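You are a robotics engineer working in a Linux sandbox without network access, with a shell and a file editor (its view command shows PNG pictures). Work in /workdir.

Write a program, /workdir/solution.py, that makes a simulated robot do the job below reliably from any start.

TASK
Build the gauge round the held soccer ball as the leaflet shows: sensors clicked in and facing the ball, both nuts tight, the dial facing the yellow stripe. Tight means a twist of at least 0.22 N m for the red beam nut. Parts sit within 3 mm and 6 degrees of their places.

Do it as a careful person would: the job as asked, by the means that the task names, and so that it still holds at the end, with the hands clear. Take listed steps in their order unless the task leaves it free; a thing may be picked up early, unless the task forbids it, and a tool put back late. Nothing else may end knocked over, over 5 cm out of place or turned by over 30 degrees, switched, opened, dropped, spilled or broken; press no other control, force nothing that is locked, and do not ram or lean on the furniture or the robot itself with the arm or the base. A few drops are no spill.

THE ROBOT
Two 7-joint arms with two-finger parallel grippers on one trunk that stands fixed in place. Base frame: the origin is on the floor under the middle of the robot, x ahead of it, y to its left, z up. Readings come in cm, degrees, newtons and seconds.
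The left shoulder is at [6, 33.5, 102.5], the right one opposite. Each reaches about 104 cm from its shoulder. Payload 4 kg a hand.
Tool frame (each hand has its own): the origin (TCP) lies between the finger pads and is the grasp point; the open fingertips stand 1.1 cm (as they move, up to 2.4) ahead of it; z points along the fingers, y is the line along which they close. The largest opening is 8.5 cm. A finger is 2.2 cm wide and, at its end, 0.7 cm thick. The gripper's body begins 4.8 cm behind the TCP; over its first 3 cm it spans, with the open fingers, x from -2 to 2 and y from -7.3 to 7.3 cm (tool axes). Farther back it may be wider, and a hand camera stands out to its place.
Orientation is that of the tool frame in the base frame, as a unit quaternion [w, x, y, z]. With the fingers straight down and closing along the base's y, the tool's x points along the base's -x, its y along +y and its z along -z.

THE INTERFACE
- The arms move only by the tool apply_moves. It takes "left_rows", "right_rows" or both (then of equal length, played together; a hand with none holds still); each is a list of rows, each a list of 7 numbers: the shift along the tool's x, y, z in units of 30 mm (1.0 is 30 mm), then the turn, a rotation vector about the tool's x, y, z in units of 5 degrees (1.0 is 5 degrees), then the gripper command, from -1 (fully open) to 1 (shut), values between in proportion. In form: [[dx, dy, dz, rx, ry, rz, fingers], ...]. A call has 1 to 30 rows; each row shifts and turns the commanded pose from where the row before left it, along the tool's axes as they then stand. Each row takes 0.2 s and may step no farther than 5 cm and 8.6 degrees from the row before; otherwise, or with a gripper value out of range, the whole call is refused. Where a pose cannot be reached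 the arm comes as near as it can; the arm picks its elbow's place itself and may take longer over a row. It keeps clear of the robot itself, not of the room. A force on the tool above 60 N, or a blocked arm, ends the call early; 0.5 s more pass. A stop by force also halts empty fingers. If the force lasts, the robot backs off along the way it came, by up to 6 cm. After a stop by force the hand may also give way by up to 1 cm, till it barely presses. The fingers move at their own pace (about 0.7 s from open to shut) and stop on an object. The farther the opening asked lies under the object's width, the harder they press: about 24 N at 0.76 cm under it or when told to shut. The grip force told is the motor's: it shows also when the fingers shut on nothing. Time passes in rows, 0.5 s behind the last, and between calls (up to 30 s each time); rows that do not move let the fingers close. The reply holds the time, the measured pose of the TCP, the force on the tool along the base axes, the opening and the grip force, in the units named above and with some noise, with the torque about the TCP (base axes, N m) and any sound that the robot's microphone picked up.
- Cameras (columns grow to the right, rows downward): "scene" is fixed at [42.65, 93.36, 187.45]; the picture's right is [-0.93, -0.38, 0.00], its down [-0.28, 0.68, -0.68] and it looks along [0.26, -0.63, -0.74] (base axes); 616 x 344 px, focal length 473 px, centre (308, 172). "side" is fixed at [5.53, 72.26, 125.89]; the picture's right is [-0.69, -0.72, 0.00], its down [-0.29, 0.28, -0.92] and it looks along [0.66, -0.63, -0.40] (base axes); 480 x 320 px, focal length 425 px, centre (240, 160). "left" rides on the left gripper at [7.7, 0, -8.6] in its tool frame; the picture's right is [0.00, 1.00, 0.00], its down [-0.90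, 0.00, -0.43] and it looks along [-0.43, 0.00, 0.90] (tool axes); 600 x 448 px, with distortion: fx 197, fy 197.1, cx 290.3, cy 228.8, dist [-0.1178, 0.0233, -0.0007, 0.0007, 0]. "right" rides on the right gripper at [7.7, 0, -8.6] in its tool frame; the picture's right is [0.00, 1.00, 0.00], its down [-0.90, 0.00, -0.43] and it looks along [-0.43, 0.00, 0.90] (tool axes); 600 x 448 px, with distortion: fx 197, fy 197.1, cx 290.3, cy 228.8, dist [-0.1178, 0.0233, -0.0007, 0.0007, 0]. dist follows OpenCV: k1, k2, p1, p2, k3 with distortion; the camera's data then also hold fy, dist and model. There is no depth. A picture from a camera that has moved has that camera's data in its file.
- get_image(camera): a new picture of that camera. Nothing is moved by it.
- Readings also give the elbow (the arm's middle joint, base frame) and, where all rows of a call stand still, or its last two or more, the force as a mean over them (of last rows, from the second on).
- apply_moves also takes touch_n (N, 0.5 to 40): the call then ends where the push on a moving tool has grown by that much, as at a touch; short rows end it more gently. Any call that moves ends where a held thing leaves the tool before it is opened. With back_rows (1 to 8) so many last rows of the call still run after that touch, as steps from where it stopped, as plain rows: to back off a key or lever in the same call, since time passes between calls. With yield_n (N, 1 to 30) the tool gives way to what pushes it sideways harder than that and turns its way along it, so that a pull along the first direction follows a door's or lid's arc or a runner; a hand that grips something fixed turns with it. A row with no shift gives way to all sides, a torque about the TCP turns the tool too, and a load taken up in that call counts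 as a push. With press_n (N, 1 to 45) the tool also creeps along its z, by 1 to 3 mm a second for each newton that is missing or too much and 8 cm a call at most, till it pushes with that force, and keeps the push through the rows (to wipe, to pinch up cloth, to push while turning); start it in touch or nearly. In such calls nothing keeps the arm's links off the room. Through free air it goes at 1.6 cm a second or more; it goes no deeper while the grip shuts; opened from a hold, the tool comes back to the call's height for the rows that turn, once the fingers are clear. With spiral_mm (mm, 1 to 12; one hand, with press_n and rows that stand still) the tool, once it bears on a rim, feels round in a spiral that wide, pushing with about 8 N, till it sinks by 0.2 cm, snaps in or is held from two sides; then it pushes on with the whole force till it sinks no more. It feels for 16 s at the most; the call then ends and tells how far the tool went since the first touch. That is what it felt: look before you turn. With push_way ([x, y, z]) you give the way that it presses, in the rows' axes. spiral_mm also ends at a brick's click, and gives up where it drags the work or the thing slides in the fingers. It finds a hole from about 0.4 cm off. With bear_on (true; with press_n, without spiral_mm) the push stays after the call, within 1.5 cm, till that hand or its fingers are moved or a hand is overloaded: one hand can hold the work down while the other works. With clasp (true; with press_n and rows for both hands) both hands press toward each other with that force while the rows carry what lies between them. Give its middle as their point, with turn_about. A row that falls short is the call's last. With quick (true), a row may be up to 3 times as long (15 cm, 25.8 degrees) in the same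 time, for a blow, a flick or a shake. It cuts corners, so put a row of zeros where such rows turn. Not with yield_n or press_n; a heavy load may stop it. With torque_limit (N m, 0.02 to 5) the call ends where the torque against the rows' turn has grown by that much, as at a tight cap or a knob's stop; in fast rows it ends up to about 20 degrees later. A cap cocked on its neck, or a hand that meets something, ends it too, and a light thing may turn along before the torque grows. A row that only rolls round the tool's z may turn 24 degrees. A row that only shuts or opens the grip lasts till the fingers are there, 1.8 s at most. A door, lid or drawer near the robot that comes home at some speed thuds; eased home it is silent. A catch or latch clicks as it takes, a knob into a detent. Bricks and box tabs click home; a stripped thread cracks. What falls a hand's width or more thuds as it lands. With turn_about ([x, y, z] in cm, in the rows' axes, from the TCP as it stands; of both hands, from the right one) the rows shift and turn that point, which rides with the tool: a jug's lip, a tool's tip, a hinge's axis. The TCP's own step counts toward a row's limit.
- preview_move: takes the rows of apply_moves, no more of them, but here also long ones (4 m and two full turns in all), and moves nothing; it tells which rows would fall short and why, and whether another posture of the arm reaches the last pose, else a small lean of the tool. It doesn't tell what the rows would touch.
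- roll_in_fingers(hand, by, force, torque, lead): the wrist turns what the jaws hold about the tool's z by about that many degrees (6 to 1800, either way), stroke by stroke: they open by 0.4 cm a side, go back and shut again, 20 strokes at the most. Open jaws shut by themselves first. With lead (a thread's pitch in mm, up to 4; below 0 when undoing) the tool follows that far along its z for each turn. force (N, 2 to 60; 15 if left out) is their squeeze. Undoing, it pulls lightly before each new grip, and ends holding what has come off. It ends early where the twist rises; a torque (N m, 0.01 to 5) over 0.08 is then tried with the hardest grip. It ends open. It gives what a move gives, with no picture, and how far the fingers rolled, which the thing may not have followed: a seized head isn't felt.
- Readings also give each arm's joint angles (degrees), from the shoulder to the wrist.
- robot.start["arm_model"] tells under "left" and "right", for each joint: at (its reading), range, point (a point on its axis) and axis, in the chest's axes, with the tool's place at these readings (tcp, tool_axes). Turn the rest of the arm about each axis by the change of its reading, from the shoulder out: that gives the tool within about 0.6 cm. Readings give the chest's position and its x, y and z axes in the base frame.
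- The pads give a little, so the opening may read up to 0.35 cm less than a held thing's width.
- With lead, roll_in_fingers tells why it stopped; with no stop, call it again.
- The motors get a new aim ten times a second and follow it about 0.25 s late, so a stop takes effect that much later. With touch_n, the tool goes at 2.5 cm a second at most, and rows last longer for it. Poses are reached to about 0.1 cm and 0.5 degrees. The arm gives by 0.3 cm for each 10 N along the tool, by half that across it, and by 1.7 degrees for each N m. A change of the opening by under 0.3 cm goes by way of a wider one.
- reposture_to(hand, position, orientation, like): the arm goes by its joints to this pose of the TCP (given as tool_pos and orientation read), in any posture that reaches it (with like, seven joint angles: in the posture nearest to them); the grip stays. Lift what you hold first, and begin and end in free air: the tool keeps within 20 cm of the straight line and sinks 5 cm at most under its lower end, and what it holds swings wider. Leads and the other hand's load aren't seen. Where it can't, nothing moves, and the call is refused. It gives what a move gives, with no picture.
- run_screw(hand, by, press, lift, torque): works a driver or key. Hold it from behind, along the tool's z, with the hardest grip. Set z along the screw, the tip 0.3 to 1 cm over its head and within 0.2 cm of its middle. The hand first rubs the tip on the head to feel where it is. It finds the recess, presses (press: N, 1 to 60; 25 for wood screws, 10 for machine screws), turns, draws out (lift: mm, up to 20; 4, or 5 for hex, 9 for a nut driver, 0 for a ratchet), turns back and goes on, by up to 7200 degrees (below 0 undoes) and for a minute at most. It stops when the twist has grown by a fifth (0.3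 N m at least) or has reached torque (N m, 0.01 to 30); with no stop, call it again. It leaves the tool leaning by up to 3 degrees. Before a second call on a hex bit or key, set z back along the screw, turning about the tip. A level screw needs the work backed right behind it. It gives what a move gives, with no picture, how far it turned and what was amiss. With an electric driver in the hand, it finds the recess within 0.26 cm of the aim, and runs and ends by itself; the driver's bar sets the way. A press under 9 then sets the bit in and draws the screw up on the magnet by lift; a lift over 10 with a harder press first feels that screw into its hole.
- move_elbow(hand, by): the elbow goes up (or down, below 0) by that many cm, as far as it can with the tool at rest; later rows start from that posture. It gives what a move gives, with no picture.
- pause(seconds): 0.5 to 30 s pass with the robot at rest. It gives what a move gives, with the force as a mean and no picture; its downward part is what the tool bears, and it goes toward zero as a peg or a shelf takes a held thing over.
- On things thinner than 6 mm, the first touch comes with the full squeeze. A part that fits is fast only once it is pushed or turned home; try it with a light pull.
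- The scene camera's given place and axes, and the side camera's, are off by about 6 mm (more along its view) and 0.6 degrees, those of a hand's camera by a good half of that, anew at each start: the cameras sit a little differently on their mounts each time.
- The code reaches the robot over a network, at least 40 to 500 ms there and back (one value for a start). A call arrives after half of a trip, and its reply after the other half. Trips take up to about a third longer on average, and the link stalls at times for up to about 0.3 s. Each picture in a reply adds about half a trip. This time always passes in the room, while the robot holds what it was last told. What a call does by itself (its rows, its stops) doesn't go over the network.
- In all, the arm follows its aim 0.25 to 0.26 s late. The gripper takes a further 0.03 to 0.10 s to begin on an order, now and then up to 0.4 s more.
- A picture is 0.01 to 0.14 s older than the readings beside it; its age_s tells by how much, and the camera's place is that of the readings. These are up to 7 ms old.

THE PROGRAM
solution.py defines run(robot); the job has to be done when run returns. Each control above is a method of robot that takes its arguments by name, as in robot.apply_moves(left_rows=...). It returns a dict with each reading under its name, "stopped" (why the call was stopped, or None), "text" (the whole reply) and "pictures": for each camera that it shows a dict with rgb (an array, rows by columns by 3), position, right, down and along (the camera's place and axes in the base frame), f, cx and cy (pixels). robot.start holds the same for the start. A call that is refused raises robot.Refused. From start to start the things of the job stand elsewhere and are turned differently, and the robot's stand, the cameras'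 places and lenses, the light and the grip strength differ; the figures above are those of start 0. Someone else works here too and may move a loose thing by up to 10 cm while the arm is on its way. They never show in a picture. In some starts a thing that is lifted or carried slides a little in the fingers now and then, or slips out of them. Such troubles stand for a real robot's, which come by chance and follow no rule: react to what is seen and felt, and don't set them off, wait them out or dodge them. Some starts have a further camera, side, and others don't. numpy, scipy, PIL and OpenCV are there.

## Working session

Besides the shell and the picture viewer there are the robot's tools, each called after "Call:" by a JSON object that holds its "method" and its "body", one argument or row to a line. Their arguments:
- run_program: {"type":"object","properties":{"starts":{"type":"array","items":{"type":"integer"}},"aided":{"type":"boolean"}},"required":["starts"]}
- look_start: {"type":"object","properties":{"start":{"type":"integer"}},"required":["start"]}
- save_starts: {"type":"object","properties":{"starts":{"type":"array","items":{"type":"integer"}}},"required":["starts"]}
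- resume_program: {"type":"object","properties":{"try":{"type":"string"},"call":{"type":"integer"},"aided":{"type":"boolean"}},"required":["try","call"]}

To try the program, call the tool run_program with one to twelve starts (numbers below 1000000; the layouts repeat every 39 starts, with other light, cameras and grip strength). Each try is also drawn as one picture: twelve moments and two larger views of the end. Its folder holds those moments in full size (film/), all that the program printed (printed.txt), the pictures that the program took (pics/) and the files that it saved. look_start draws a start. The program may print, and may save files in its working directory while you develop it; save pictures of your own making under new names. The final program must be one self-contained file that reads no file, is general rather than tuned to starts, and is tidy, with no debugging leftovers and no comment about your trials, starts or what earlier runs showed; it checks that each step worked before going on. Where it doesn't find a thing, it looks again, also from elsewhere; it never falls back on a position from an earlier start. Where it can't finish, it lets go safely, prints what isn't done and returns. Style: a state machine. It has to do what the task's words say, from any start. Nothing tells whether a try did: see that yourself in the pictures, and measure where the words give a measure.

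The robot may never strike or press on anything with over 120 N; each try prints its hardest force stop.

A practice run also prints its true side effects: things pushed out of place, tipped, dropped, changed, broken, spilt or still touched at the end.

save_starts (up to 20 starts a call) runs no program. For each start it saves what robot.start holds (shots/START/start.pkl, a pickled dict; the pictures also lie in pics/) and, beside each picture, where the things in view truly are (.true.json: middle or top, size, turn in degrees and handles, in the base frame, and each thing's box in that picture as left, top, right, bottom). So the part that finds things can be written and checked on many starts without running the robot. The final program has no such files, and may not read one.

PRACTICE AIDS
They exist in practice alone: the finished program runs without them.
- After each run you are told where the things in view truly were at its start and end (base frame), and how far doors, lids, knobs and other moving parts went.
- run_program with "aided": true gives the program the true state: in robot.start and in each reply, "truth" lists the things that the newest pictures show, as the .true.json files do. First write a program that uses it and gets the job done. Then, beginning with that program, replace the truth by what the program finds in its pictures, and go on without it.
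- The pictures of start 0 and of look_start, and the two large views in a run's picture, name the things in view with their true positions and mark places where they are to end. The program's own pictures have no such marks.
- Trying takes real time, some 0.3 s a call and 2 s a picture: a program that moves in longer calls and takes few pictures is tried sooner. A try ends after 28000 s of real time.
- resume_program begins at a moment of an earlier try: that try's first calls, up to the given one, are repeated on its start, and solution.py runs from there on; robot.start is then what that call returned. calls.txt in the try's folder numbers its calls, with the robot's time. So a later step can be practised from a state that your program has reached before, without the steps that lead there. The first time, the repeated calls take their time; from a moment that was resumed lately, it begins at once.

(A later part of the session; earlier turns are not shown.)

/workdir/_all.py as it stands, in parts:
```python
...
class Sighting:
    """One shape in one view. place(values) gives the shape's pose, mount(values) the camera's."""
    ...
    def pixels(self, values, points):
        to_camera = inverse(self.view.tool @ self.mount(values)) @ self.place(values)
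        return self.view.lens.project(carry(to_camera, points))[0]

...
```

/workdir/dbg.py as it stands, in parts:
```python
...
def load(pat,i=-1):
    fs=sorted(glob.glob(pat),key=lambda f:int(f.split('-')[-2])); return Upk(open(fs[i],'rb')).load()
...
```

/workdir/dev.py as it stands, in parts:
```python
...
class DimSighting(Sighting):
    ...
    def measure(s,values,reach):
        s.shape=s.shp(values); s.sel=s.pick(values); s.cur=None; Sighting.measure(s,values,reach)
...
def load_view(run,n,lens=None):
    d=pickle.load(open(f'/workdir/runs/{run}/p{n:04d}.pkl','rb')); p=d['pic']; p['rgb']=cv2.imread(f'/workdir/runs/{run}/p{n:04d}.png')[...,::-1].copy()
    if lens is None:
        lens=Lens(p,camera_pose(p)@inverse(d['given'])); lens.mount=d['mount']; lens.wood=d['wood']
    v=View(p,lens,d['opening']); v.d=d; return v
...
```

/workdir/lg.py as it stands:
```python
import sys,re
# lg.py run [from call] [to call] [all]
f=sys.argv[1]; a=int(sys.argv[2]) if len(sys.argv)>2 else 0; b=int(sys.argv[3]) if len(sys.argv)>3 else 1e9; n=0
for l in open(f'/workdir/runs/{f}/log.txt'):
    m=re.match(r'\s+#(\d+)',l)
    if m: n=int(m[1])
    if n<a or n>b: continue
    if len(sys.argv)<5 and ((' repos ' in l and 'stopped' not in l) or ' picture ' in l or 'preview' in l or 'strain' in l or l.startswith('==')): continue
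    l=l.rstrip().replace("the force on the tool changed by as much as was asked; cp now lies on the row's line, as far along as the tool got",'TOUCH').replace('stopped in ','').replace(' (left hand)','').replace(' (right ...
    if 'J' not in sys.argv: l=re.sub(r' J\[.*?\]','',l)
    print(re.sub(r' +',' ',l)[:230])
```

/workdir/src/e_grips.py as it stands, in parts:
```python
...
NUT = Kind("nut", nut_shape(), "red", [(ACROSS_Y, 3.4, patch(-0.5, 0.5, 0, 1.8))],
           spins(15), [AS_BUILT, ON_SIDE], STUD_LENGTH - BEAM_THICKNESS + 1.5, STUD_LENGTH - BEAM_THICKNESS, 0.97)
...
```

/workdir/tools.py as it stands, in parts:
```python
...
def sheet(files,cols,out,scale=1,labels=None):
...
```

```bash
cd /workdir; python3 lg.py 025_start24 474 520 | cut -c1-200; echo ...; python3 lg.py 025_start24 590 640 | cut -c1-200
```

```text
 found nut [ 71.8 -27.3 105.5] lean 0 yaw 90 sup 0.00 n 0 sc 0.00 true [88.1 -36.1 74.9] tilt 180
 found nut [ 88.1 -36.1 74.9] lean 0 yaw 106 sup 0.76 n 91 sc 0.70 true [88.1 -36.1 74.9] tilt 180
 found nut [ 88.1 -36.1 74.6] lean 2 yaw 106 sup 0.80 n 97 sc 0.70 true [88.1 -36.1 74.9] tilt 180
 found nut [ 88.1 -36.1 74.9] lean 0 yaw 106 sup 0.76 n 91 sc 0.70 true [88.1 -36.1 74.9] tilt 180
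plan True right 6.31 0.00 p[ 87.7 -36.2 77.2] yaw17 pitch30 camup 5.20 -> p[ 71.6 -27.6 107.8] yaw60 pitch30 camup 5.20
 route 18 risk 3.1 [[86 -37 82] [80 -38 87] [77 -38 92] [77 -37 98] [76 -35 105] [74 -31 110]]
 #475 t1215.2 r apply1 p[ 78.81 -44.8 94.11] F[-0.1 0.12 -0.07] T[-0.01 0.03 0.03] w5.21/0.1
 #477 t1217.5 r apply4 p[ 83.7 -37.28 84.12] F[0.6 1.2 -0.6] T[-0.02 -0.03 -0.03] w5.21/0.0
 match approach [-0.02 -0.01 -0. ][ 0. -0. 0.] sup 1.00 n 52 sc 0.73 ERR [-0.04 -0.01 0.02] tilt 180/0
 #479 t1222.2 r apply5 {touch_n: 6} p[ 87.61 -36.24 77.18] F[0.0 0.3 0.4] T[0.01 -0.01 -0.02] w5.21/0.1
 match alone [ 0.02 -0.01 -0. ][ 0. 0. -0.] sup 0.67 n 35 sc 0.61 ERR [-0.02 -0.01 0.02] tilt 180/0
 match between [ 0.01 0. -0. ][ 0. -0. -0.] sup 0.85 n 88 sc 0.75 ERR [-0.03 -0.01 0.02] tilt 180/0
 #481 t1224.5 r apply1 p[ 87.59 -36.26 77.21] F[0.07 -0.01 0.2] T[-0.01 -0.03 0.02] w3.4/28.6
 #482 t1229.7 r apply22 p[ 71.64 -27.58 110.51] F[0.0 -0.5 0.7] T[-0.02 -0.01 0.0] w3.4/28.0
 match hold [-0.13 0.01 0.29][-0. 0.1 -0. ] sup 0.87 n 40 sc 0.68 ERR [ 0.07 -0.07 -0.36] tilt 180/0 prior [ 0.05 -0.09 -0.04]
 #484 t1231.2 r apply1 p[ 71.55 -27.8 110.83] F[0.2 -0.6 -0.1] T[0.03 0.02 0.0] w3.4/28.8
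 #485 t1232.1 r apply1 p[ 71.55 -27.76 110.73] F[-0.42 -0.17 -0.35] T[0.0 0.01 0.03] w3.4/28.0
 #486 t1233.0 r apply1 p[ 71.55 -27.77 110.74] F[0.0 0.4 0.1] T[-0.03 0.0 0.01] w3.4/29.4
 #487 t1237.3 r apply18 {touch_n: 5} p[ 71.44 -27.79 107.8 ] F[0.0 0.0 -0.1] T[0.0 -0.01 0.01] w3.4/28.6 row 17: TOUCH
height -0.33
spare 0.99
 #488 t1242.4 r apply21 {torque_limit: 0.25 press_n: 5} p[ 71.28 -26.92 107.82] F[1.6 0.7 3.6] T[0.05 -0.09 0.02] w3.4/28.6
 #489 t1246.9 r apply15 p[ 71.39 -27.84 107.47] F[-0.7 0.0 0.1] T[0.0 -0.01 0.02] w5.17/0.1
 #490 t1252.1 r apply16 {torque_limit: 0.15} p[ 71.38 -26.82 107.93] F[0.7 -0.7 -0.2] T[-0.04 0.02 0.0] w3.32/10.5
 nuts [([71.8 -27.2 105.5] 31.0 180)]
 #492 t1256.4 r apply15 p[ 71.29 -27.83 107.92] F[0.5 -0.5 0.0] T[-0.04 0.03 0.01] w5.23/0.1
 #493 t1261.0 r apply16 {torque_limit: 0.15} p[ 71.44 -26.8 107.92] F[1.3 0.0 -0.7] T[-0.01 -0.02 0.01] w3.41/14.2
 #494 t1265.2 r apply15 p[ 71.51 -27.74 107.9 ] F[-0.1 1.1 0.3] T[-0.01 0.01 -0.02] w5.18/0.0
 #495 t1269.3 r apply16 {torque_limit: 0.15} p[ 71.37 -26.9 107.94] F[0.5 0.2 -0.5] T[-0.01 0.04 0.02] w3.25/11.4
 #496 t1273.5 r apply15 p[ 71.5 -27.85 107.92] F[-0.4 -1.0 0.9] T[0.01 0.0 -0.01] w5.19/0.0
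 #497 t1277.8 r apply16 {torque_limit: 0.15} p[ 71.37 -26.82 107.89] F[-0.4 -0.2 0.6] T[-0.01 0.01 0.04] w3.39/14.2
 #498 t1281.9 r apply15 p[ 71.47 -27.73 107.93] F[0.5 0.2 0.1] T[0.0 0.0 -0.04] w5.2/0.1
 #499 t1286.0 r apply16 {torque_limit: 0.15} p[ 71.33 -26.9 107.92] F[0.2 -0.1 0.1] T[0.01 0.04 0.0] w3.34/11.2
 nuts [([71.7 -27.3 105.5] -28.0 180)]
 #501 t1290.5 r apply15 p[ 71.36 -27.88 107.77] F[-0.6 0.0 -0.5] T[0.03 -0.02 0.01] w5.16/0.1
 #502 t1294.8 r apply16 {torque_limit: 0.15} p[ 71.35 -26.8 107.94] F[1.1 -1.1 0.5] T[0.02 0.03 0.01] w3.41/13.8
 #503 t1298.8 r apply15 p[ 71.44 -27.7 108.04] F[0.6 0.9 0.5] T[0.02 0.02 -0.01] w5.17/0.0
 #504 t1302.9 r apply16 {torque_limit: 0.15} p[ 71.33 -26.82 107.87] F[0.0 0.5 0.9] T[0.02 0.02 -0.03] w3.31/10.9
 #505 t1306.9 r apply15 p[ 71.43 -27.8 107.86] F[0.3 0.5 -0.1] T[-0.03 0.03 0.01] w5.18/0.1
 #506 t1311.0 r apply16 {torque_limit: 0.15} p[ 71.3 -26.8 107.88] F[1.0 0.1 0.4] T[-0.02 -0.01 -0.03] w3.38/14.8
 #507 t1315.1 r apply15 p[ 71.44 -27.77 107.85] F[0.5 0.1 0.1] T[-0.01 -0.01 -0.01] w5.2/0.0
 #508 t1319.4 r apply16 {torque_limit: 0.15} p[ 71.37 -26.82 107.99] F[-0.3 0.0 -0.2] T[-0.05 0.01 0.03] w3.31/11.4
 nuts [([71.8 -27.2 105.6] -88.0 180)]
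 #510 t1323.9 r apply15 p[ 71.41 -27.82 107.85] F[0.5 -0.3 0.3] T[-0.02 -0.03 -0.01] w5.15/0.0
 #511 t1329.9 r apply16 {torque_limit: 0.15} p[ 71.36 -26.84 107.97] F[0.7 -0.2 -0.3] T[-0.01 0.01 -0.01] w3.39/14.5
 #512 t1333.9 r apply15 p[ 71.47 -27.76 107.92] F[0.6 0.2 0.5] T[-0.01 0.03 -0.03] w5.21/0.0
 #513 t1338.7 r apply16 {torque_limit: 0.15} p[ 71.39 -26.78 108.03] F[0.0 0.0 -0.7] T[0.01 0.03 -0.03] w3.32/11.0
 #514 t1342.6 r apply15 p[ 71.42 -27.72 107.96] F[-0.5 -0.1 0.9] T[-0.03 0.02 0.01] w5.16/0.1
 #515 t1346.8 r apply16 {torque_limit: 0.15} p[ 71.32 -26.87 107.89] F[0.0 0.3 1.3] T[0.0 -0.06 -0.04] w3.42/13.5
 #516 t1351.1 r apply15 p[ 71.41 -27.8 107.92] F[-0.6 -0.1 0.0] T[0.02 -0.01 -0.02] w5.21/0.0
 #517 t1355.5 r apply16 {torque_limit: 0.15} p[ 71.32 -26.91 107.82] F[-0.2 0.3 0.3] T[0.03 -0.03 -0.01] w3.33/11.8
 nuts [([71.7 -27.3 105.5] -148.0 180)]
 #519 t1359.9 r apply15 p[ 71.36 -27.81 107.88] F[-0.4 0.5 0.5] T[0.0 0.01 -0.02] w5.16/0.0
 #520 t1364.3 r apply16 {torque_limit: 0.15} p[ 71.38 -26.86 107.88] F[-0.9 0.5 -0.4] T[0.01 0.04 0.01] w3.4/14.0
...
 #590 t1602.4 r apply16 {torque_limit: 0.15} p[ 71.36 -26.88 107.96] F[-0.1 -0.2 -0.8] T[-0.03 -0.03 0.02] w3.39/14.2
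 #591 t1606.4 r apply15 p[ 71.39 -27.88 107.96] F[0.5 0.6 -0.3] T[0.03 0.0 0.01] w5.19/0.0
 #592 t1609.2 r apply16 {torque_limit: 0.15} p[ 71.24 -27.62 107.85] F[-0.3 0.3 -0.4] T[0.03 0.02 0.0] w3.29/11.4 row 8: the torque grew by the amount asked
 #593 t1611.6 r apply6 p[ 71.39 -27.83 107.91] F[-0.5 0.8 0.5] T[0.01 0.01 0.01] w5.24/0.1
 #594 t1613.1 r apply2 p[ 71.47 -27.77 107.71] F[0.2 -0.3 0.2] T[0.0 -0.04 -0.03] w3.32/28.8
 #595 t1614.5 r apply3 p[ 71.45 -27.78 107.71] F[0.23 0.14 -0.23] T[-0.02 -0.02 -0.02] w3.32/29.1
tighten 3 twist -0.02
 #596 t1615.8 r apply3 p[ 71.4 -27.7 107.7] F[0.23 -0.24 0.11] T[0.0 -0.02 -0.01] w3.32/28.4
tighten 6 twist -0.01
 #597 t1617.2 r apply3 p[ 71.41 -27.69 107.7 ] F[0.37 -0.13 0.11] T[-0.02 -0.03 0.03] w3.32/28.4
tighten 9 twist 0.03
 #598 t1618.5 r apply3 p[ 71.36 -27.7 107.7 ] F[0.44 0.33 0.26] T[-0.01 0.0 -0.01] w3.32/29.3
tighten 12 twist -0.00
 #599 t1619.8 r apply3 p[ 71.36 -27.69 107.7 ] F[0.34 0.05 -0.02] T[0.01 0.01 -0.01] w3.32/29.2
tighten 15 twist -0.00
 #600 t1621.0 r apply1 p[ 71.36 -27.69 107.71] F[-0.01 -0.05 -0.13] T[-0.04 0.01 -0.02] w5.19/0.1
SETBACK it does not get tight
 #601 t1625.0 r apply4 {touch_n: 10} p[ 68.59 -30.51 114.73] F[0.4 -0.6 -0.2] T[-0.02 0.0 0.02] w5.19/0.1
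plan True right 6.43 0.00 p[ 71.6 -27.6 107.8] yaw60 pitch30 camup 5.20 -> p[ 71.6 -27.6 107.8] yaw60 pitch30 camup 5.20
 route 1 risk 0.4 [[72 -28 110]]
 #602 t1632.4 r apply1 p[ 68.6 -30.5 114.7] F[0.16 -0.08 -0.05] T[-0.02 0.02 -0.04] w5.19/0.1
 #604 t1634.2 r apply3 p[ 69.68 -31.01 114.7 ] F[0.6 0.6 -0.2] T[0.0 0.01 0.0] w5.19/0.1
 match approach [-0.09 -0.03 -0.12][ 1.5 -1. 0. ] sup 0.92 n 46 sc 0.71 ERR [ 0.02 -0.03 -0.1 ] tilt 180/2
 #606 t1638.8 r apply5 {touch_n: 6} p[ 71.39 -27.59 107.53] F[-0.5 -0.1 0.2] T[0.01 -0.01 0.02] w5.19/0.0
 match alone [ 0.03 -0.06 -0.19][-1.3 0.3 -0. ] sup 0.89 n 42 sc 0.76 ERR [ 0.05 -0.1 -0.29] tilt 180/1
 match between [ 0.03 -0. -0.14][ 1.2 -1.3 -0. ] sup 0.86 n 74 sc 0.80 ERR [ 0.06 -0.04 -0.24] tilt 180/4
 #608 t1640.4 r apply2 {touch_n: 6} p[ 71.53 -27.83 107.53] F[0.5 1.0 -0.2] T[-0.03 0.02 -0.04] w5.19/0.0
 #609 t1641.8 r apply1 p[ 71.52 -27.85 107.54] F[0.09 -0.14 -0.17] T[0.0 0.01 0.01] w3.41/28.4
spare 0.66
 #610 t1646.7 r apply21 {torque_limit: 0.25 press_n: 5} p[ 71.61 -27.03 107.59] F[-2.4 1.9 6.4] T[-0.08 0.09 0.04] w3.41/28.5
 #611 t1651.2 r apply15 p[ 71.57 -27.84 107.11] F[0.3 -0.8 -0.3] T[0.02 0.02 0.02] w5.19/0.0
 #612 t1655.6 r apply16 {torque_limit: 0.15} p[ 71.35 -26.94 107.53] F[0.2 -0.3 1.4] T[0.01 -0.02 -0.02] w3.29/10.0
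 nuts [([71.8 -27.4 105.5] -151.0 180)]
 #614 t1659.9 r apply15 p[ 71.52 -27.83 107.57] F[-0.7 0.3 -0.2] T[-0.03 -0.01 -0.01] w5.28/0.1
 #615 t1662.8 r apply16 {torque_limit: 0.15} p[ 71.28 -27.54 107.53] F[-0.5 0.8 0.4] T[-0.02 -0.04 -0.02] w3.4/13.7 row 8: the torque grew by the amount asked
 #616 t1664.7 r apply5 p[ 71.53 -28.02 107.55] F[-0.4 0.5 0.3] T[0.01 0.0 0.02] w5.22/0.1
 #617 t1666.3 r apply2 p[ 71.49 -27.89 107.44] F[-0.3 0.5 -0.5] T[0.0 0.0 0.01] w3.41/29.1
 #618 t1667.6 r apply3 p[ 71.48 -27.87 107.42] F[-0.15 0.1 -0.13] T[-0.05 -0.04 0.02] w3.41/28.9
tighten 3 twist 0.02
 #619 t1669.0 r apply3 p[ 71.43 -27.86 107.43] F[-0.01 0.49 0.35] T[0.03 -0.01 -0.03] w3.41/28.8
tighten 6 twist -0.03
 #620 t1670.3 r apply3 p[ 71.41 -27.84 107.43] F[0.05 0.25 0.09] T[0.04 0.01 -0.02] w3.41/28.6
tighten 9 twist -0.02
 #621 t1671.6 r apply3 p[ 71.4 -27.83 107.42] F[-0.3 0.45 -0.01] T[0.01 0.01 0.01] w3.41/29.1
tighten 12 twist 0.01
 #622 t1673.2 r apply3 p[ 71.38 -27.78 107.43] F[-0.18 0.31 -0.02] T[-0.04 0.02 -0.01] w3.41/28.8
tighten 15 twist -0.01
 #623 t1674.7 r apply3 p[ 71.54 -27.89 107.53] F[-1.5 -0.3 0.7] T[0.03 -0.03 -0.01] w5.21/0.0
 #624 t1678.9 r apply16 {torque_limit: 0.15} p[ 71.43 -26.95 107.5 ] F[0.4 -0.1 -0.4] T[0.01 0.01 0.01] w3.3/10.2
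 #625 t1683.2 r apply15 p[ 71.52 -27.78 107.41] F[-0.6 -0.3 0.0] T[0.04 0.04 0.0] w5.15/0.0
 #626 t1688.3 r apply16 {torque_limit: 0.15} p[ 71.5 -26.99 107.63] F[-0.4 0.3 -1.0] T[-0.05 0.01 -0.04] w3.41/14.1
 #627 t1692.2 r apply15 p[ 71.44 -27.87 107.65] F[-0.7 -0.4 -0.1] T[0.03 0.03 0.0] w5.23/0.1
 #628 t1696.3 r apply16 {torque_limit: 0.15} p[ 71.27 -27.23 107.6 ] F[0.0 -0.4 1.4] T[-0.08 -0.07 -0.03] w3.26/11.3 row 11: the torque grew by the amount asked
 nuts [([71.8 -27.3 105.5] -101.0 179)]
 #630 t1700.0 r apply8 p[ 71.55 -27.95 107.49] F[-0.1 0.2 0.1] T[0.0 0.02 0.02] w5.24/0.0
 #631 t1701.6 r apply2 p[ 71.52 -27.94 107.52] F[-0.2 -0.6 0.7] T[-0.02 -0.01 -0.01] w3.33/28.7
 #632 t1703.7 r apply3 p[ 71.57 -27.85 107.54] F[-0.49 -0.19 0.04] T[0.0 0.03 0.0] w3.33/28.6
tighten 3 twist -0.00
 #633 t1705.0 r apply3 p[ 71.53 -27.84 107.54] F[-0.18 -0.55 0.29] T[0.02 0.03 -0.03] w3.33/29.1
tighten 6 twist -0.03
 #634 t1706.4 r apply3 p[ 71.53 -27.81 107.54] F[-0.04 -0.42 0.7] T[-0.05 -0.01 -0.03] w3.33/28.8
tighten 9 twist -0.03
 #635 t1707.8 r apply3 p[ 71.55 -27.8 107.54] F[-1.07 -0.76 2.06] T[-0.03 0.04 -0.01] w3.33/29.0
tighten 12 twist -0.01
 #636 t1709.1 r apply3 p[ 71.46 -27.77 107.54] F[-0.19 0.14 0.89] T[-0.03 0.01 0.01] w3.33/28.3
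tighten 15 twist 0.01
 #637 t1710.7 r apply3 p[ 71.54 -27.86 107.52] F[-0.6 0.2 0.8] T[0.0 0.0 0.0] w5.21/0.0
 #638 t1715.0 r apply16 {torque_limit: 0.15} p[ 71.41 -26.95 107.62] F[0.9 0.9 0.2] T[0.03 0.04 -0.03] w3.43/14.3
 #639 t1719.0 r apply15 p[ 71.44 -27.91 107.57] F[0.3 0.8 0.6] T[-0.03 -0.02 -0.03] w5.26/0.1
 #640 t1722.6 r apply16 {torque_limit: 0.15} p[ 71.35 -27.4 107.52] F[0.7 0.7 1.2] T[-0.09 -0.04 -0.02] w3.27/11.3 row 10: the torque grew by the amount asked
```

```bash
cd /workdir; grep -n "nuts \[" runs/025_start23/log.txt | head -20; echo; grep -n "nuts \[" runs/025_start29/log.txt | head -20; grep -n "height\|spare" runs/025_start23/log.txt | tail -12; cat src/b_parts.py
```

```text
675:  nuts [([71.7, -27.3, 106.2], 45.0, 0)]
685:  nuts [([71.8, -27.3, 106.0], -15.0, 0)]
695:  nuts [([71.8, -27.5, 105.9], -75.0, 0)]
705:  nuts [([71.8, -27.3, 105.7], -134.0, 0)]
715:  nuts [([71.7, -27.3, 105.6], 167.0, 0)]
737:  nuts [([71.6, -27.3, 105.5], -127.0, 0)]
800:  nuts [([71.8, 7.7, 106.2], 163.0, 0), ([71.8, -27.3, 105.5], -130.0, 0)]
810:  nuts [([71.8, 7.7, 106.0], 104.0, 0), ([71.8, -27.3, 105.5], -130.0, 0)]
832:  nuts [([71.7, 7.8, 105.9], 34.0, 0), ([71.8, -27.3, 105.5], -130.0, 0)]
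866:  nuts [([71.8, 7.7, 105.8], 33.0, 0), ([71.8, -27.3, 105.5], -130.0, 0)]
876:  nuts [([71.8, 7.7, 105.6], -27.0, 0), ([71.8, -27.3, 105.5], -130.0, 0)]
886:  nuts [([71.7, 7.6, 105.5], -8.0, 0), ([71.7, -27.3, 105.5], -130.0, 0)]

810:  nuts [([71.7, -27.3, 105.6], 92.0, 180)]
820:  nuts [([71.7, -27.3, 105.6], 30.0, 179)]
830:  nuts [([71.7, -27.3, 105.5], -28.0, 180)]
852:  nuts [([71.7, -27.4, 105.6], -29.0, 180)]
862:  nuts [([71.7, -27.4, 105.6], -91.0, 179)]
872:  nuts [([71.7, -27.3, 105.5], -150.0, 179)]
894:  nuts [([71.8, -27.4, 105.6], -148.0, 180)]
904:  nuts [([71.8, -27.3, 105.5], 150.0, 180)]
926:  nuts [([71.9, -27.4, 105.6], 110.0, 180)]
936:  nuts [([71.7, -27.2, 105.5], 47.0, 180)]
971:  nuts [([71.7, -27.5, 105.5], -119.0, 180)]
981:  nuts [([71.7, -27.5, 105.5], 179.0, 179)]
1003:  nuts [([71.7, -27.4, 105.6], 175.0, 180)]
1025:  nuts [([71.7, -27.3, 105.5], 151.0, 180)]
1035:  nuts [([71.8, -27.6, 105.5], 84.0, 180)]
1045:  nuts [([71.8, -27.3, 105.6], 100.0, 179)]
1079:  nuts [([71.8, -27.6, 105.7], 104.0, 180)]
1089:  nuts [([71.7, -27.5, 105.5], 44.0, 180)]
1099:  nuts [([71.8, -27.6, 105.5], -16.0, 180)]
1109:  nuts [([71.7, -27.3, 105.6], -78.0, 179)]
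565:height 0.56
618:height 0.08
667:height 0.65
670:spare 0.73
792:height 0.81
795:spare 0.50
930:height 1.60
934:height 1.38
938:height 1.58
942:height 1.61
946:height 0.41
997:height 0.07


# --------------------------------------------------------------------------- the gripper

WIDEST = 8.54
PAD_LENGTH = 3.75


def fingertip(opening):
    """How far the fingertips stand ahead of the TCP."""
    return -3.3 + math.sqrt(5.75 ** 2 - (opening / 2 - 0.57) ** 2)


def finger_joints(opening):
    """In the tool's y-z plane: the pad's hinge, the knuckle and the end of the driving link."""
    hinge = np.array([opening / 2 + 0.75, fingertip(opening) - 4.45])
    swing = math.radians(40) - math.asin((opening / 2 - 0.57) / 5.75)
    crank = np.array([3.06 + 3.4 * math.cos(swing - 0.2), -8.35 + 3.4 * math.sin(swing - 0.2)])
    return hinge, hinge + [1.8, -0.65], crank


def gripper_boxes(opening):
    """What of its own gripper a hand camera can have in its way, in tool axes."""
    half, tip = opening / 2, fingertip(opening)
    hinge, knuckle, crank = finger_joints(opening)
    finger = [box(-1.1, 1.1, half, half + 0.7, tip - PAD_LENGTH, tip),
              box(-0.7, 0.7, half + 0.7, half + 1.4, tip - PAD_LENGTH, tip - 0.7),
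              box(-1.45, 1.45, half + 0.1, half + 3.1, tip - 5.4, tip - 3.8),
              bar((1.32, -7.75), hinge, 1.4, 3.9), bar(crank, knuckle, 1.4, 3.5)]
    return finger + placed(turn(z=180), finger) + [box(-1.9, 1.9, -3.2, 3.2, -10, -5.1)]


@functools.lru_cache(64)
def gripper_balls(opening):
    """The gripper, its camera and the wrist as balls (x, y, z, radius) in tool axes."""
    half, tip = opening / 2, fingertip(opening)
    hinge, knuckle, crank = finger_joints(opening)
    balls = [(x, half + 0.35, tip - s, 0.35) for x in (-0.8, 0, 0.8) for s in (0.3, 1.2, 2.2, 3.3)]
    balls += [(x, half + 0.9, tip - s, 0.45) for x in (-0.25, 0.25) for s in (1.1, 2.0, 3.0)]
    balls += [(x, *at, 0.62) for x in (-0.85, 0, 0.85) for at in (hinge, (hinge + knuckle) / 2, knuckle)]
    for share in (0.25, 0.5, 0.75, 1.0):
        balls += [(x, *(knuckle + (crank - knuckle) * share), 0.7) for x in (-1.2, 0, 1.2)]
    for share in (0.25, 0.5, 0.75):
        balls += [(x, *(hinge + (np.array([1.32, -7.75]) - hinge) * share), 0.65) for x in (-1.35, 1.35)]
    balls += [(x, -y, z, r) for x, y, z, r in balls]
    balls += [(0, y, z, 2.0) for y, z in ((-1.2, -7.0), (1.2, -7.0), (-2.4, -8.8), (2.4, -8.8))]
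    balls += [(x, y, -11.6, 1.8) for x, y in circle(2.3, sides=8)]
    balls += [(0, 0, -z, 4.4) for z in (14.5, 17, 19.5, 22)] + [(0, 0, -z, 5.4) for z in (25, 28)]
    balls += [(-4.7, y, z, 1.8) for y in (-0.8, 0.8) for z in (-9.3, -11.4)]
    balls += [(8.2, 0, -10.1, 2.4), (6.2, 0, -11.2, 1.2), (4.6, 0, -12.0, 1.2)]
    balls += [(x, y, -15.5, 2.1) for x in (5.0, 7.2) for y in (-4.3, -2.1, 0, 2.1, 4.3)]
    return np.array(balls)


def pad_edges():
    """The edges of the wide-open pads that a hand camera sees, in tool axes."""
    shape, side, rubber, back = Shape(0.25), 0.965, 0.29, 0.825
    for sign in (1, -1):
        for ends in ([(-0.65, 0, 0), (0.65, 0, 0)], [(-side, 0, -0.4), (-side, 0, -3)], [(side, 0.1, 0), (side, 0.75, 0)],
                     [(side, back, -0.2), (side, back, -3.2)], [(side, rubber, -0.3), (side, rubber, -3.2)]):
            shape.edge(*(np.array(ends) + [0, 4.215, 0.86]) * [1, sign, 1], UP, UP, Shape.OUTLINE, np.eye(4))
    return shape


# --------------------------------------------------------------------------- the gauge's parts
# Each part's own z points up when it is built in; its origin is where it bears on its seat.

POST_REACH = 17.5       # from the ball's middle to either post
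PLATE_THICKNESS = 1.2
SOCKET_HEIGHT = 5.0
POST_LENGTH = 27.8
STUD_LENGTH = 2.8
SPACER_HEIGHT = 6.0
CARRIER_HEIGHT = 2.6
SENSOR_REACH = 4.3      # from a post's axis to its sensor's peg
SENSOR_HEIGHT = 3.2
PEG_LENGTH = 1.0
BEAM_THICKNESS = 1.6
NUT_HEIGHT = 1.8
FLANGE_HEIGHT = 1.0
BUSH_SHANK = 1.4
DIAL_STEM = 3.6         # how much of the dial's stem is in the block
DIAL_MIDDLE = 4.3       # from there up to the middle of the face
BALL_RADIUS = 11.0
BALL_HEIGHT = 14.9      # its middle over the plate
BLOCK_HEIGHT = 4.2      # the wooden block that the sensors and the dial come in
DIAL_HOLE = 6.1         # from the block's middle


def base_shape():
    """Origin on the plate's top under the ball, y along it, the stripe on the side of -x."""
    shape = Shape(0.5).prism(rectangle(-6, 6, -22, 22), -PLATE_THICKNESS, 0)
    shape.outline(rectangle(-5.8, -5.2, -20, 20), 0)
    shape.drop((shape.points[:, 0] < -5.7) & (shape.points[:, 2] == 0))
    shape.spacing = 0.25
    for y in (-POST_REACH, POST_REACH):
        shape.prism(square(2.27, 0, y), 0, SOCKET_HEIGHT)
    return shape.bulk(circle(4.5), 0, 3).bulk(circle(10), 3, 8)


def block_shape():
    return Shape().bulk(rectangle(-9.5, 9.5, -3, 3), -BLOCK_HEIGHT, 0)


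def post_shape():
    shape = Shape(0.4).prism(square(1.45), 0, POST_LENGTH)
    shape.tell([(0, 0, z) for z in (0.6, 1.4, POST_LENGTH - 0.8, POST_LENGTH + 1.5, POST_LENGTH + 2.2)],
               [(0, 0, -1.6), (0, 0, -2.2)] + [(x, y, POST_LENGTH + 2) for x, y in square(1.1)])
    shape.spacing = 0.2
    return shape.prism(circle(0.4, sides=12), POST_LENGTH, POST_LENGTH + STUD_LENGTH)


def spacer_shape():
    shape = Shape().prism(square(1.97), 0, SPACER_HEIGHT)
    return shape.outline(square(1.56), SPACER_HEIGHT).outline(square(1.56), 0, -1)


def carrier_shape():
    shape = Shape().prism(square(2.18), 0, CARRIER_HEIGHT).prism(rectangle(2.1, 5.78, -1.4, 1.4), 0, CARRIER_HEIGHT)
    shape.outline(square(1.56), CARRIER_HEIGHT).outline(square(1.56), 0, -1)
    return shape.outline(rectangle(SENSOR_REACH - 0.65, SENSOR_REACH + 0.65, -0.45, 0.45), CARRIER_HEIGHT)


def sensor_shape():
    """The window and the arrow's point are on the side of +x."""
    shape = Shape(0.15).prism(rectangle(-1.13, 1.15, -0.83, 0.83), 0, SENSOR_HEIGHT)
    shape.outline(np.array([[-0.42, -0.63], [1.15, 0], [-0.42, 0.63]]), SENSOR_HEIGHT + 0.05)
    return shape.bulk(rectangle(-0.6, 0.6, -0.4, 0.4), -PEG_LENGTH, 0)


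def beam_shape():
    shape = Shape(0.4).prism(rectangle(-19.48, 19.48, -1.47, 1.47), 0, BEAM_THICKNESS)
    for x, radius in ((-POST_REACH, 0.58), (0, 0.88), (POST_REACH, 0.58)):
        shape.outline(circle(radius, x, sides=16), BEAM_THICKNESS)
    return shape.tell([(x, y, 0.8) for x in (-18.8, 18.8) for y in (-0.9, 0.9)],
                      [(x, y, 0.8) for x in (-20.8, 20.8) for y in (-0.9, 0.9)])


def nut_shape():
    shape = Shape().prism(circle(1.67), 0, NUT_HEIGHT)
    return shape.outline(circle(0.43, sides=12), NUT_HEIGHT).outline(circle(0.43, sides=12), 0, -1)


def bush_shape():
    shape = Shape().prism(circle(1.27), 0, FLANGE_HEIGHT).prism(circle(0.75), -BUSH_SHANK, 0)
    return shape.outline(circle(0.47, sides=12), FLANGE_HEIGHT)


def dial_shape():
    """The face is on the side of -x."""
    case = shift(z=DIAL_MIDDLE) @ turn(y=-90)
    shape = Shape().prism(circle(2.75, sides=48), -0.98, 0.98, case)
    shape.kinds[np.isclose(shape.points[:, 0], -0.98)] = Shape.ROUND      # the front rim shows only from the side
    shape.outline(circle(2.53, sides=48), 1.03, frame=case)
    shape.bulk(circle(0.6), 0, 1.5).bulk(circle(0.4), -DIAL_STEM, 0)
    knob = circle(0.32, sides=12)
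    return shape.bulk(knob, DIAL_MIDDLE + 2.8, DIAL_MIDDLE + 3.85).outline(knob, DIAL_MIDDLE + 3.85)


PADS, BASE, BLOCK = pad_edges(), base_shape(), block_shape()
```

```bash
cd /workdir; cat sm.py; ls runs/025_start24 | head -20; ls runs/025_start24/pics | sed -n 1,5p; grep -n "picture" runs/025_start24/log.txt | awk -F'#' '{print $2}' | awk '$1>455 && $1<500' | cut -c1-150; cat src/e_grips.py | sed -n 1,175p
```

```text
# sm.py out run:n[:kind] ... : overlays of logged matches
import sys
from dev import *
ims=[];labs=[]
for a in sys.argv[2:]:
    run,n,*k=a.split(':'); n=int(n); v=load_view(run,n)
    K=globals()[(k[0] if k else v.d['tag'].split('/')[0].split()[-1]).upper()]
    m=pickle.load(open(f'runs/{run}/m{n:04d}.pkl','rb'))
    ims.append(show(v,K,m['pose'],size=420,pad=45)); labs.append(a+' '+v.d['tag'])
sheet(ims,min(3,len(ims)),sys.argv[1],labels=labs)
calls.txt
film
film.png
log.txt
m0043.pkl
m0045.pkl
m0049.pkl
m0056.pkl
m0060.pkl
m0062.pkl
m0080.pkl
m0082.pkl
m0085.pkl
m0092.pkl
m0104.pkl
m0117.pkl
m0119.pkl
m0122.pkl
m0124.pkl
m0127.pkl
000_left.json
000_left.png
000_right.json
000_right.png
000_scene.json
463 picture right
465 picture right
471 picture right
474 picture right
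478 picture right
480 picture right
483 picture right
491 picture right


# --------------------------------------------------------------------------- ways to hold a part

def patch(x0, x1, z0, z1):
    """Sample points on the face that a pad may press on."""
    xs, zs = (np.linspace(a + 0.1, b - 0.1, max(4, round((b - a) / 0.2))) for a, b in ((x0, x1), (z0, z1)))
    return np.array(list(itertools.product(xs, zs)))


def bargains(costs, drawbacks):
    """Those choices that are clearly cheaper than all with a smaller drawback."""
    chosen, least = set(), np.inf
    for i in np.lexsort((costs, np.round(drawbacks / 0.08))):
        if costs[i] < least - 0.07:
            chosen.add(i)
            least = costs[i]
    return chosen


def grips_across(frame, width, face, step=10):
    """Tool poses that close along the frame's y on a face in its x-z plane, each with a cost.

    A grip is the cheaper the wider its contact and the nearer that lies to the face's middle.
    Dearer ones are kept where they reach less far in or less far down.
    """
    middle, size = face.mean(0), np.ptp(face, axis=0) / 2 + 0.1
    depths, offsets = np.array(list(itertools.product(np.geomspace(0.7, 3.7, 16), np.arange(-1.6, 1.7, 0.2)))).T
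    grips = []
    for angle in range(0, 360, step):
        axes = turn(y=angle)
        side, ahead = ((face - middle) @ axes[::2, :3:2][:2]).T
        tips = ahead.min() + depths
        touched = (np.abs(side - offsets[:, None]) < 1.0) & (ahead < tips[:, None] - 0.15)
        share = touched / np.maximum(touched.sum(1, keepdims=True), 1)
        centre = share @ face
        spread = np.sqrt(np.maximum(share @ (face ** 2).sum(1) - (centre ** 2).sum(1), 1e-3))
        costs = 0.8 / spread + np.abs(centre - middle) / size @ [1.2, 0.2] + 0.1 * np.abs(offsets)
        costs[costs > 3.2] = np.inf
        drop = -tips * axes[2, 2] - offsets * axes[2, 0]
        for i in bargains(costs, depths) | bargains(costs, drop):
            tool = frame @ shift(middle[0], 0, middle[1]) @ axes @ shift(offsets[i], 0, tips[i] - fingertip(width))
            grips += [(tool @ flip, width, costs[i]) for flip in spins(180)]
    return grips


class Kind:
    """What there is to know about one sort of part.

    alike are the poses that map it onto itself, and rests those in which it can lie on a bench at
    height 0. Over its seat it is first held at the height hover; rim and home are those of the
    seat's Site, and narrow are grips for a cramped seat.
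    """

    def __init__(self, name, shape, colour, faces, alike, rests, hover, rim, home=0.35, narrow=()):
        self.name, self.shape, self.colour, self.narrow = name, shape, colour, narrow
        self.hover, self.rim, self.home = hover, rim, home
        self.coarse = np.random.default_rng(0).permutation(len(shape.points))[:160]
        self.spots = shape.points[self.coarse[:6]]
        self.extent = np.ptp(shape.points, axis=0)
        self.size = np.linalg.norm(self.extent)
        self.long = self.size > 20
        self.alike = np.array(alike)
        self.balls = shape.balls()
        self.middle = np.average(self.balls[:, :3], 0, self.balls[:, 3] ** 3)
        self.faces = faces
        self.rests = [self.laid(rest) for rest in rests]

    def angle(self, pose, other):
        """The least turn that makes the part look the same at two poses."""
        traces = ((pose @ self.alike)[:, :3, :3] * other[:3, :3]).sum((1, 2))
        return math.degrees(math.acos(np.clip((traces.max() - 1) / 2, -1, 1)))

    def laid(self, pose):
        """The pose moved so that the part's middle is over the origin and it touches height 0."""
        lowest = min((pose @ frame)[2, 3] - sum(self.extents(pose @ frame, half, is_round))
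                     for frame, half, is_round in self.shape.boxes)
        return shift(*-carry(pose, self.middle)[:2], -lowest) @ pose

    @staticmethod
    def extents(pose, half, is_round):
        drop = np.abs(pose[2, :3]) * half
        return (math.hypot(*drop[:2]), drop[2]) if is_round else drop

    def usable(self, grips):
        """The tool poses in the part's axes, the widths and the costs of those grips that the part is not in the way of."""
        tools, widths, costs = (np.array(column) for column in zip(*grips))
        itself, clear = Room(self.shape.boxes, []), np.zeros(len(grips), bool)
        for width in set(widths):
            clear[widths == width] = itself.tool_gaps(tools[widths == width], gripper_balls(width + 1)) > 0.25
        return tools[clear], widths[clear], costs[clear]

    def grips(self):
        return self.usable([*self.narrow] + [grip for face in self.faces for grip in grips_across(*face)])

    def as_it_lies(self, pose):
        """A stand-in for the part at a pose, with grips from all round that need not meet its faces squarely."""
        grips = []
        for slide, spin in itertools.product((-7, 0, 7) if self.long else [0], spins(15)[:12]):
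            spot = self.middle + slide * np.eye(3)[self.extent.argmax()]
            frame = inverse(pose) @ moved_to(spin, carry(pose, spot))
            points = carry(inverse(frame), self.shape.points)
            points = points[np.linalg.norm(points, axis=1) < (4 if self.long else np.inf)]
            low, high = points.min(0), points.max(0)
            width, face = round(high[1] - low[1], 1), patch(-0.6, 0.6, low[2], high[2])
            if width < WIDEST - 1.2:
                grips += [(tool, width, cost + width / 2 + abs(slide) / 7)
                          for tool, _, cost in grips_across(frame @ shift(y=(low[1] + high[1]) / 2), width, face)
                          if (pose @ tool)[2, 2] < 0.2]
        twin = copy.copy(self)
        twin.alike, twin.grips = np.eye(4)[None], self.usable(grips)
        return twin


AS_BUILT, ON_SIDE, ON_BACK, ON_FRONT, ON_HEAD = np.eye(4), turn(x=90), turn(y=-90), turn(y=90), turn(x=180)
ACROSS_X, ACROSS_Y = turn(z=90), np.eye(4)

# By an upper corner, which keeps the knuckles clear of the ball and the post.
CORNER_GRIPS = [(turn(z=side) @ shift(-0.9, 0, SENSOR_HEIGHT) @ aim(0, pitch, camera_up)
                 @ shift(offset if camera_up else -offset, 0, 1.3 - fingertip(2.4)), 2.4, 1.2 - offset)
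                for side in (90, -90) for pitch, offset in ((40, 0), (35, -0.15), (30, -0.3), (25, -0.45))
                for camera_up in (True, False)]

SPACER_RIM = POST_LENGTH - SOCKET_HEIGHT
CARRIER_RIM = SPACER_RIM - SPACER_HEIGHT
DIAL_RIM = POST_LENGTH + BEAM_THICKNESS + FLANGE_HEIGHT - BALL_HEIGHT - BALL_RADIUS     # when its tip reaches the ball

POST = Kind("post", post_shape(), "grey", [(ACROSS_Y, 3.0, patch(-1.5, 1.5, z - 2, z + 2)) for z in (12, 14)],
            spins(90), [ON_SIDE], SOCKET_HEIGHT + 3, SOCKET_HEIGHT, 1.0)
SPACER = Kind("spacer", spacer_shape(), "blue", [(ACROSS_Y, 4.0, patch(-2, 2, 0, 6))],
              spins(90), [AS_BUILT, ON_SIDE], SPACER_RIM + STUD_LENGTH + 2.5, SPACER_RIM)
CARRIER = Kind("carrier", carrier_shape(), "orange",
               [(ACROSS_Y, 4.4, patch(-2.2, 2.2, 0, 2.6)), (shift(z=1.3) @ ON_SIDE, 2.6, patch(1.6, 4.4, -1.4, 1.4), 30),
                (shift(1.8) @ ACROSS_X, 7.96, patch(-1.4, 1.4, 0, 2.6), 15)],
               [AS_BUILT], [AS_BUILT, ON_BACK, ON_HEAD, ON_SIDE, ON_SIDE @ ON_HEAD],
               CARRIER_RIM + STUD_LENGTH + 2.5, CARRIER_RIM)
SENSOR = Kind("sensor", sensor_shape(), "black",
              [(ACROSS_X, 2.4, patch(-0.9, 0.9, 0, 3.2)), (ACROSS_Y, 1.8, patch(-1.2, 1.2, 0, 3.2))],
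              [AS_BUILT], [ON_SIDE, ON_SIDE @ turn(z=180), AS_BUILT, ON_HEAD, ON_BACK, ON_FRONT],
              PEG_LENGTH + 0.45, PEG_LENGTH, 0.8, CORNER_GRIPS)
BEAM = Kind("beam", beam_shape(), "grey", [(ACROSS_Y, 3.0, patch(-2, 2, 0, 1.6), 5)],
            spins(180), [AS_BUILT, ON_SIDE], STUD_LENGTH + 1.0, STUD_LENGTH, 0.5)
NUT = Kind("nut", nut_shape(), "red", [(ACROSS_Y, 3.4, patch(-0.5, 0.5, 0, 1.8))],
           spins(15), [AS_BUILT, ON_SIDE], STUD_LENGTH - BEAM_THICKNESS + 1.5, STUD_LENGTH - BEAM_THICKNESS, 0.97)
BUSH = Kind("bush", bush_shape(), "yellow", [(ACROSS_Y, 2.6, patch(-0.5, 0.5, -0.3, 0.7))],
            spins(15), [AS_BUILT, ON_HEAD, turn(x=70)], BUSH_SHANK + 1.5, BUSH_SHANK, 0.8)
DIAL = Kind("dial", dial_shape(), "black or white",
            [(ACROSS_Y, 5.6, patch(-1, 1, DIAL_MIDDLE - 1.6, DIAL_MIDDLE + 0.2)),
             (ACROSS_X, 2.0, patch(-1.8, 1.8, DIAL_MIDDLE - 1.8, DIAL_MIDDLE + 1.8))],
            [AS_BUILT], [ON_BACK, ON_FRONT], DIAL_RIM + 1.5, DIAL_RIM, 0.6)


# --------------------------------------------------------------------------- planning a move

STAND_OFF = 8.0         # how far the open hand stands back from a part
LEAST_GAP = 0.1
SLACKS = (0.9, 0.5, 0.2)


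def straight_up(height):
    return np.array([[0, 0, height]], float)


class Site:
    """Poses at which a part may be taken or left. lead are the shifts by which it gets free of them.

    On its way down the part can bear on a rim at the height rim, and is in once it is under the
    height home. stroke is how far the hand must be able to turn it clockwise there. At a cramped
    site only the part's narrow grips will do, and they go with less than the usual clearance.
    """

    def __init__(self, poses, lead, room, rim=0.0, home=0.35, stroke=0, cramped=False):
        self.poses, self.lead, self.room = np.reshape(poses, (-1, 4, 4)), lead, room
        self.rim, self.home, self.stroke, self.cramped = rim, home, stroke, cramped
```

```bash
cd /workdir; cat dev.py; grep -n "picture" runs/025_start23/log.txt | wc -l; python3 lg.py 025_start23 0 9999 all | grep -n -A14 "right nut/approach" | cut -c1-150 | head -40; ls runs/025_start24/pics | grep -E "^(478|480|483|491)"; ls runs/025_start24/ | grep -v "^m\|^st_\|^view" | head -30
```

```text
import sys,glob,os
from devlog import *
_src=''.join(open(f).read() for f in sorted(glob.glob('/workdir/src/[a-y]_*.py')))
exec(compile(_src,'/workdir/_all.py','exec'),globals())
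open('/workdir/_all.py','w').write(_src)
from tools import *
def tool_of(o,h):
    q=o[h+'_orientation']; T=np.eye(4); T[:3,:3]=Rotation.from_quat([*q[1:],q[0]]).as_matrix(); T[:3,3]=o[h+'_tool_pos']; return T
def overlay(sightings,values,scale=3,pad=15,size=None,gam=0.75):
    v=sightings[0].view
    allp=np.concatenate([s.pixels(values,s.points) for s in sightings if len(s.points)])
    lo=np.maximum(allp.min(0)-pad,0).astype(int); hi=np.minimum(allp.max(0)+pad,v.lens.size).astype(int)
    if size: scale=size/max(hi-lo)
    im=cv2.resize((255*(v.smooth[lo[1]:hi[1],lo[0]:hi[0]]/255)**gam).astype(np.uint8),None,fx=scale,fy=scale,interpolation=cv2.INTER_CUBIC)
    for s in sightings:
        if not len(s.points): continue
        m=s.misses(values)
        for p,e,w in zip(s.pixels(values,s.points),m,s.weights):
            q=(p-lo+0.5)*scale-0.5
            cv2.circle(im,(int(round(q[0])),int(round(q[1]))),1,(0,255,0) if abs(e)<0.6 and w>0.15 else ((255,0,0) if w>0.15 else (0,128,255)),-1)
    return im
class DimSighting(Sighting):
    """shape rebuilt from values"""
    def __init__(s,view,make,idx,place,**k):
        s.make,s.idx,s.cache=make,idx,{}
        super().__init__(view,None,place,**k)
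    def shp(s,values):
        k=tuple(np.round(values[s.idx],6))
        if k not in s.cache: s.cache[k]=s.make(*k)
        return s.cache[k]
    def measure(s,values,reach):
        s.shape=s.shp(values); s.sel=s.pick(values); s.cur=None; Sighting.measure(s,values,reach)
    def misses(s,values):
        sh=s.shp(values); assert len(sh.points)==len(s.shape.points)
        return ((s.pixels(values,sh.points[s.sel])-s.found)*s.normals).sum(1)
class FixedShape(Shape):
    def __init__(s,n): super().__init__(); s.n=n
    def edge(s,a,b,*r):
        L=np.linalg.norm(np.subtract(a,b)); s.spacing=L/s.n; Shape.edge(s,a,b,*r)
def true_parts(things):
    out=[]
    for t in things:
        c=t['centre']; n=t['name']; y=t['yaw']; z0,z1=t['foot_top_z']; T=shift(c[0],c[1],z0)@turn(z=y)
        if n=='profile post': out.append((POST,shift(*c)@turn(z=y)@turn(x=-t['tilt'])@shift(z=-15.3)))
        if n=='square spacer': out.append((SPACER,T))
        if n=='sensor carrier': out.append((CARRIER,T@shift(-1.8)))
        if n=='gauge beam': out.append((BEAM,T))
        if n=='gauge bush': out.append((BUSH,T@shift(z=1.4)))
        if n=='red beam nut': out.append((NUT,T))
        if n=='distance sensor': out.append((SENSOR,T@shift(z=1.0)))
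        if n=='dial gauge': out.append((DIAL,T@turn(z=90)@shift(z=3.6)))
    return out

def load_view(run,n,lens=None):
    d=pickle.load(open(f'/workdir/runs/{run}/p{n:04d}.pkl','rb')); p=d['pic']; p['rgb']=cv2.imread(f'/workdir/runs/{run}/p{n:04d}.png')[...,::-1].copy()
    if lens is None:
        lens=Lens(p,camera_pose(p)@inverse(d['given'])); lens.mount=d['mount']; lens.wood=d['wood']
    v=View(p,lens,d['opening']); v.d=d; return v
def show(v,kind,pose,size=400,pad=20,**k):
    s=Sighting(v,kind.shape,lambda x:pose,**k); s.measure(None,2)
    return overlay([s],None,size=size,pad=pad) if len(s.points) else np.zeros((10,10,3),np.uint8)
93
631:== right nut/approach n 317 cpu 270 mem 255
632- strain inf 1.30
633- preview every row is in reach
634- #319 t761.3 l apply5 p[ 53.99 0.06 111. ] F[0.9 0.8 0.4] T[0.03 0.01 -0.04] w4.76/0.0
635- #320 t763.9 l repos p[ 72.92 6.41 118.93] F[0.3 0.2 0.7] T[0.05 -0.01 -0.03] w4.76/0.0
636- swung off 1.37
637- #321 t766.6 l repos p[ 74.62 31.47 131.34] F[0.0 -0.7 0.5] T[-0.02 -0.01 0.01] w4.76/0.1
638- swung off 1.25
639- #322 t769.2 l repos p[ 59.28 51.11 124.77] F[-0.4 0.0 -0.4] T[0.03 0.0 0.01] w4.76/0.0
640- swung off 0.89
641- #323 t771.8 l repos p[ 45.95 44.98 111.04] F[-0.5 0.6 0.3] T[0.02 -0.01 -0.03] w4.76/0.1
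642- swung off 6.79
643- preview every row is in reach
644- #325 t773.2 l apply4 p[ 42.15 38.01 108.06] F[0.6 -0.7 -0.4] T[0.03 0.01 0.01] w4.76/0.1
645- #326 t774.5 r apply1 p[ 41.83 -41.96 107.8 ] F[-0.12 0.15 0.25] T[-0.03 0.0 0.0] w5.14/0.0
483_left.json
483_left.png
calls.txt
film
film.png
log.txt
p0003.pkl
p0003.png
p0006.pkl
p0006.png
p0009.pkl
p0009.png
p0014.pkl
p0014.png
p0017.pkl
p0017.png
p0021.pkl
p0021.png
p0024.pkl
p0024.png
p0029.pkl
p0029.png
p0032.pkl
p0032.png
p0035.pkl
p0035.png
p0038.pkl
p0038.png
p0043.pkl
p0043.png
p0045.pkl
p0045.png
```

```bash
cd /workdir; python3 lg.py 025_start23 326 345 all | grep "picture\|==" ; cat > t32.py <<'EOF'
from dev import *
ims=[];labs=[]
for run,ns in (('025_start24',(463,465,478,480,483)),('025_start23',None)):
    if ns is None:
        ns=[int(f[-8:-4]) for f in sorted(glob.glob(f'runs/{run}/m0*.pkl')) if 326<int(f[-8:-4])<345][:3]
    for n in ns:
        v=load_view(run,n); m=pickle.load(open(f'runs/{run}/m{n:04d}.pkl','rb'))
        rgb=cv2.imread(f'runs/{run}/p{n:04d}.png')[...,::-1]
        s=Sighting(v,NUT.shape,lambda x:m['pose']); s.measure(None,2)
        c=s.pixels(None,s.points).mean(0).astype(int); r=45
        ims.append(cv2.resize(rgb[max(c[1]-r,0):c[1]+r,c[0]-r:c[0]+r].copy(),(360,360),interpolation=cv2.INTER_CUBIC)); labs.append(f'{run}:{n}')
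sheet(ims,4,'o.png',labels=labs)
EOF
export OPENBLAS_NUM_THREADS=1; python3 t32.py
```

```text
 #329 picture right
== right nut/pick n 329 cpu 271 mem 255
 #331 picture right
== right nut/bring n 332 cpu 271 mem 255
== right nut/put n 333 cpu 271 mem 255
 #334 picture right
== right nut/sink n 338 cpu 271 mem 255
== right nut/screw n 338 cpu 271 mem 255
 #342 picture right
```

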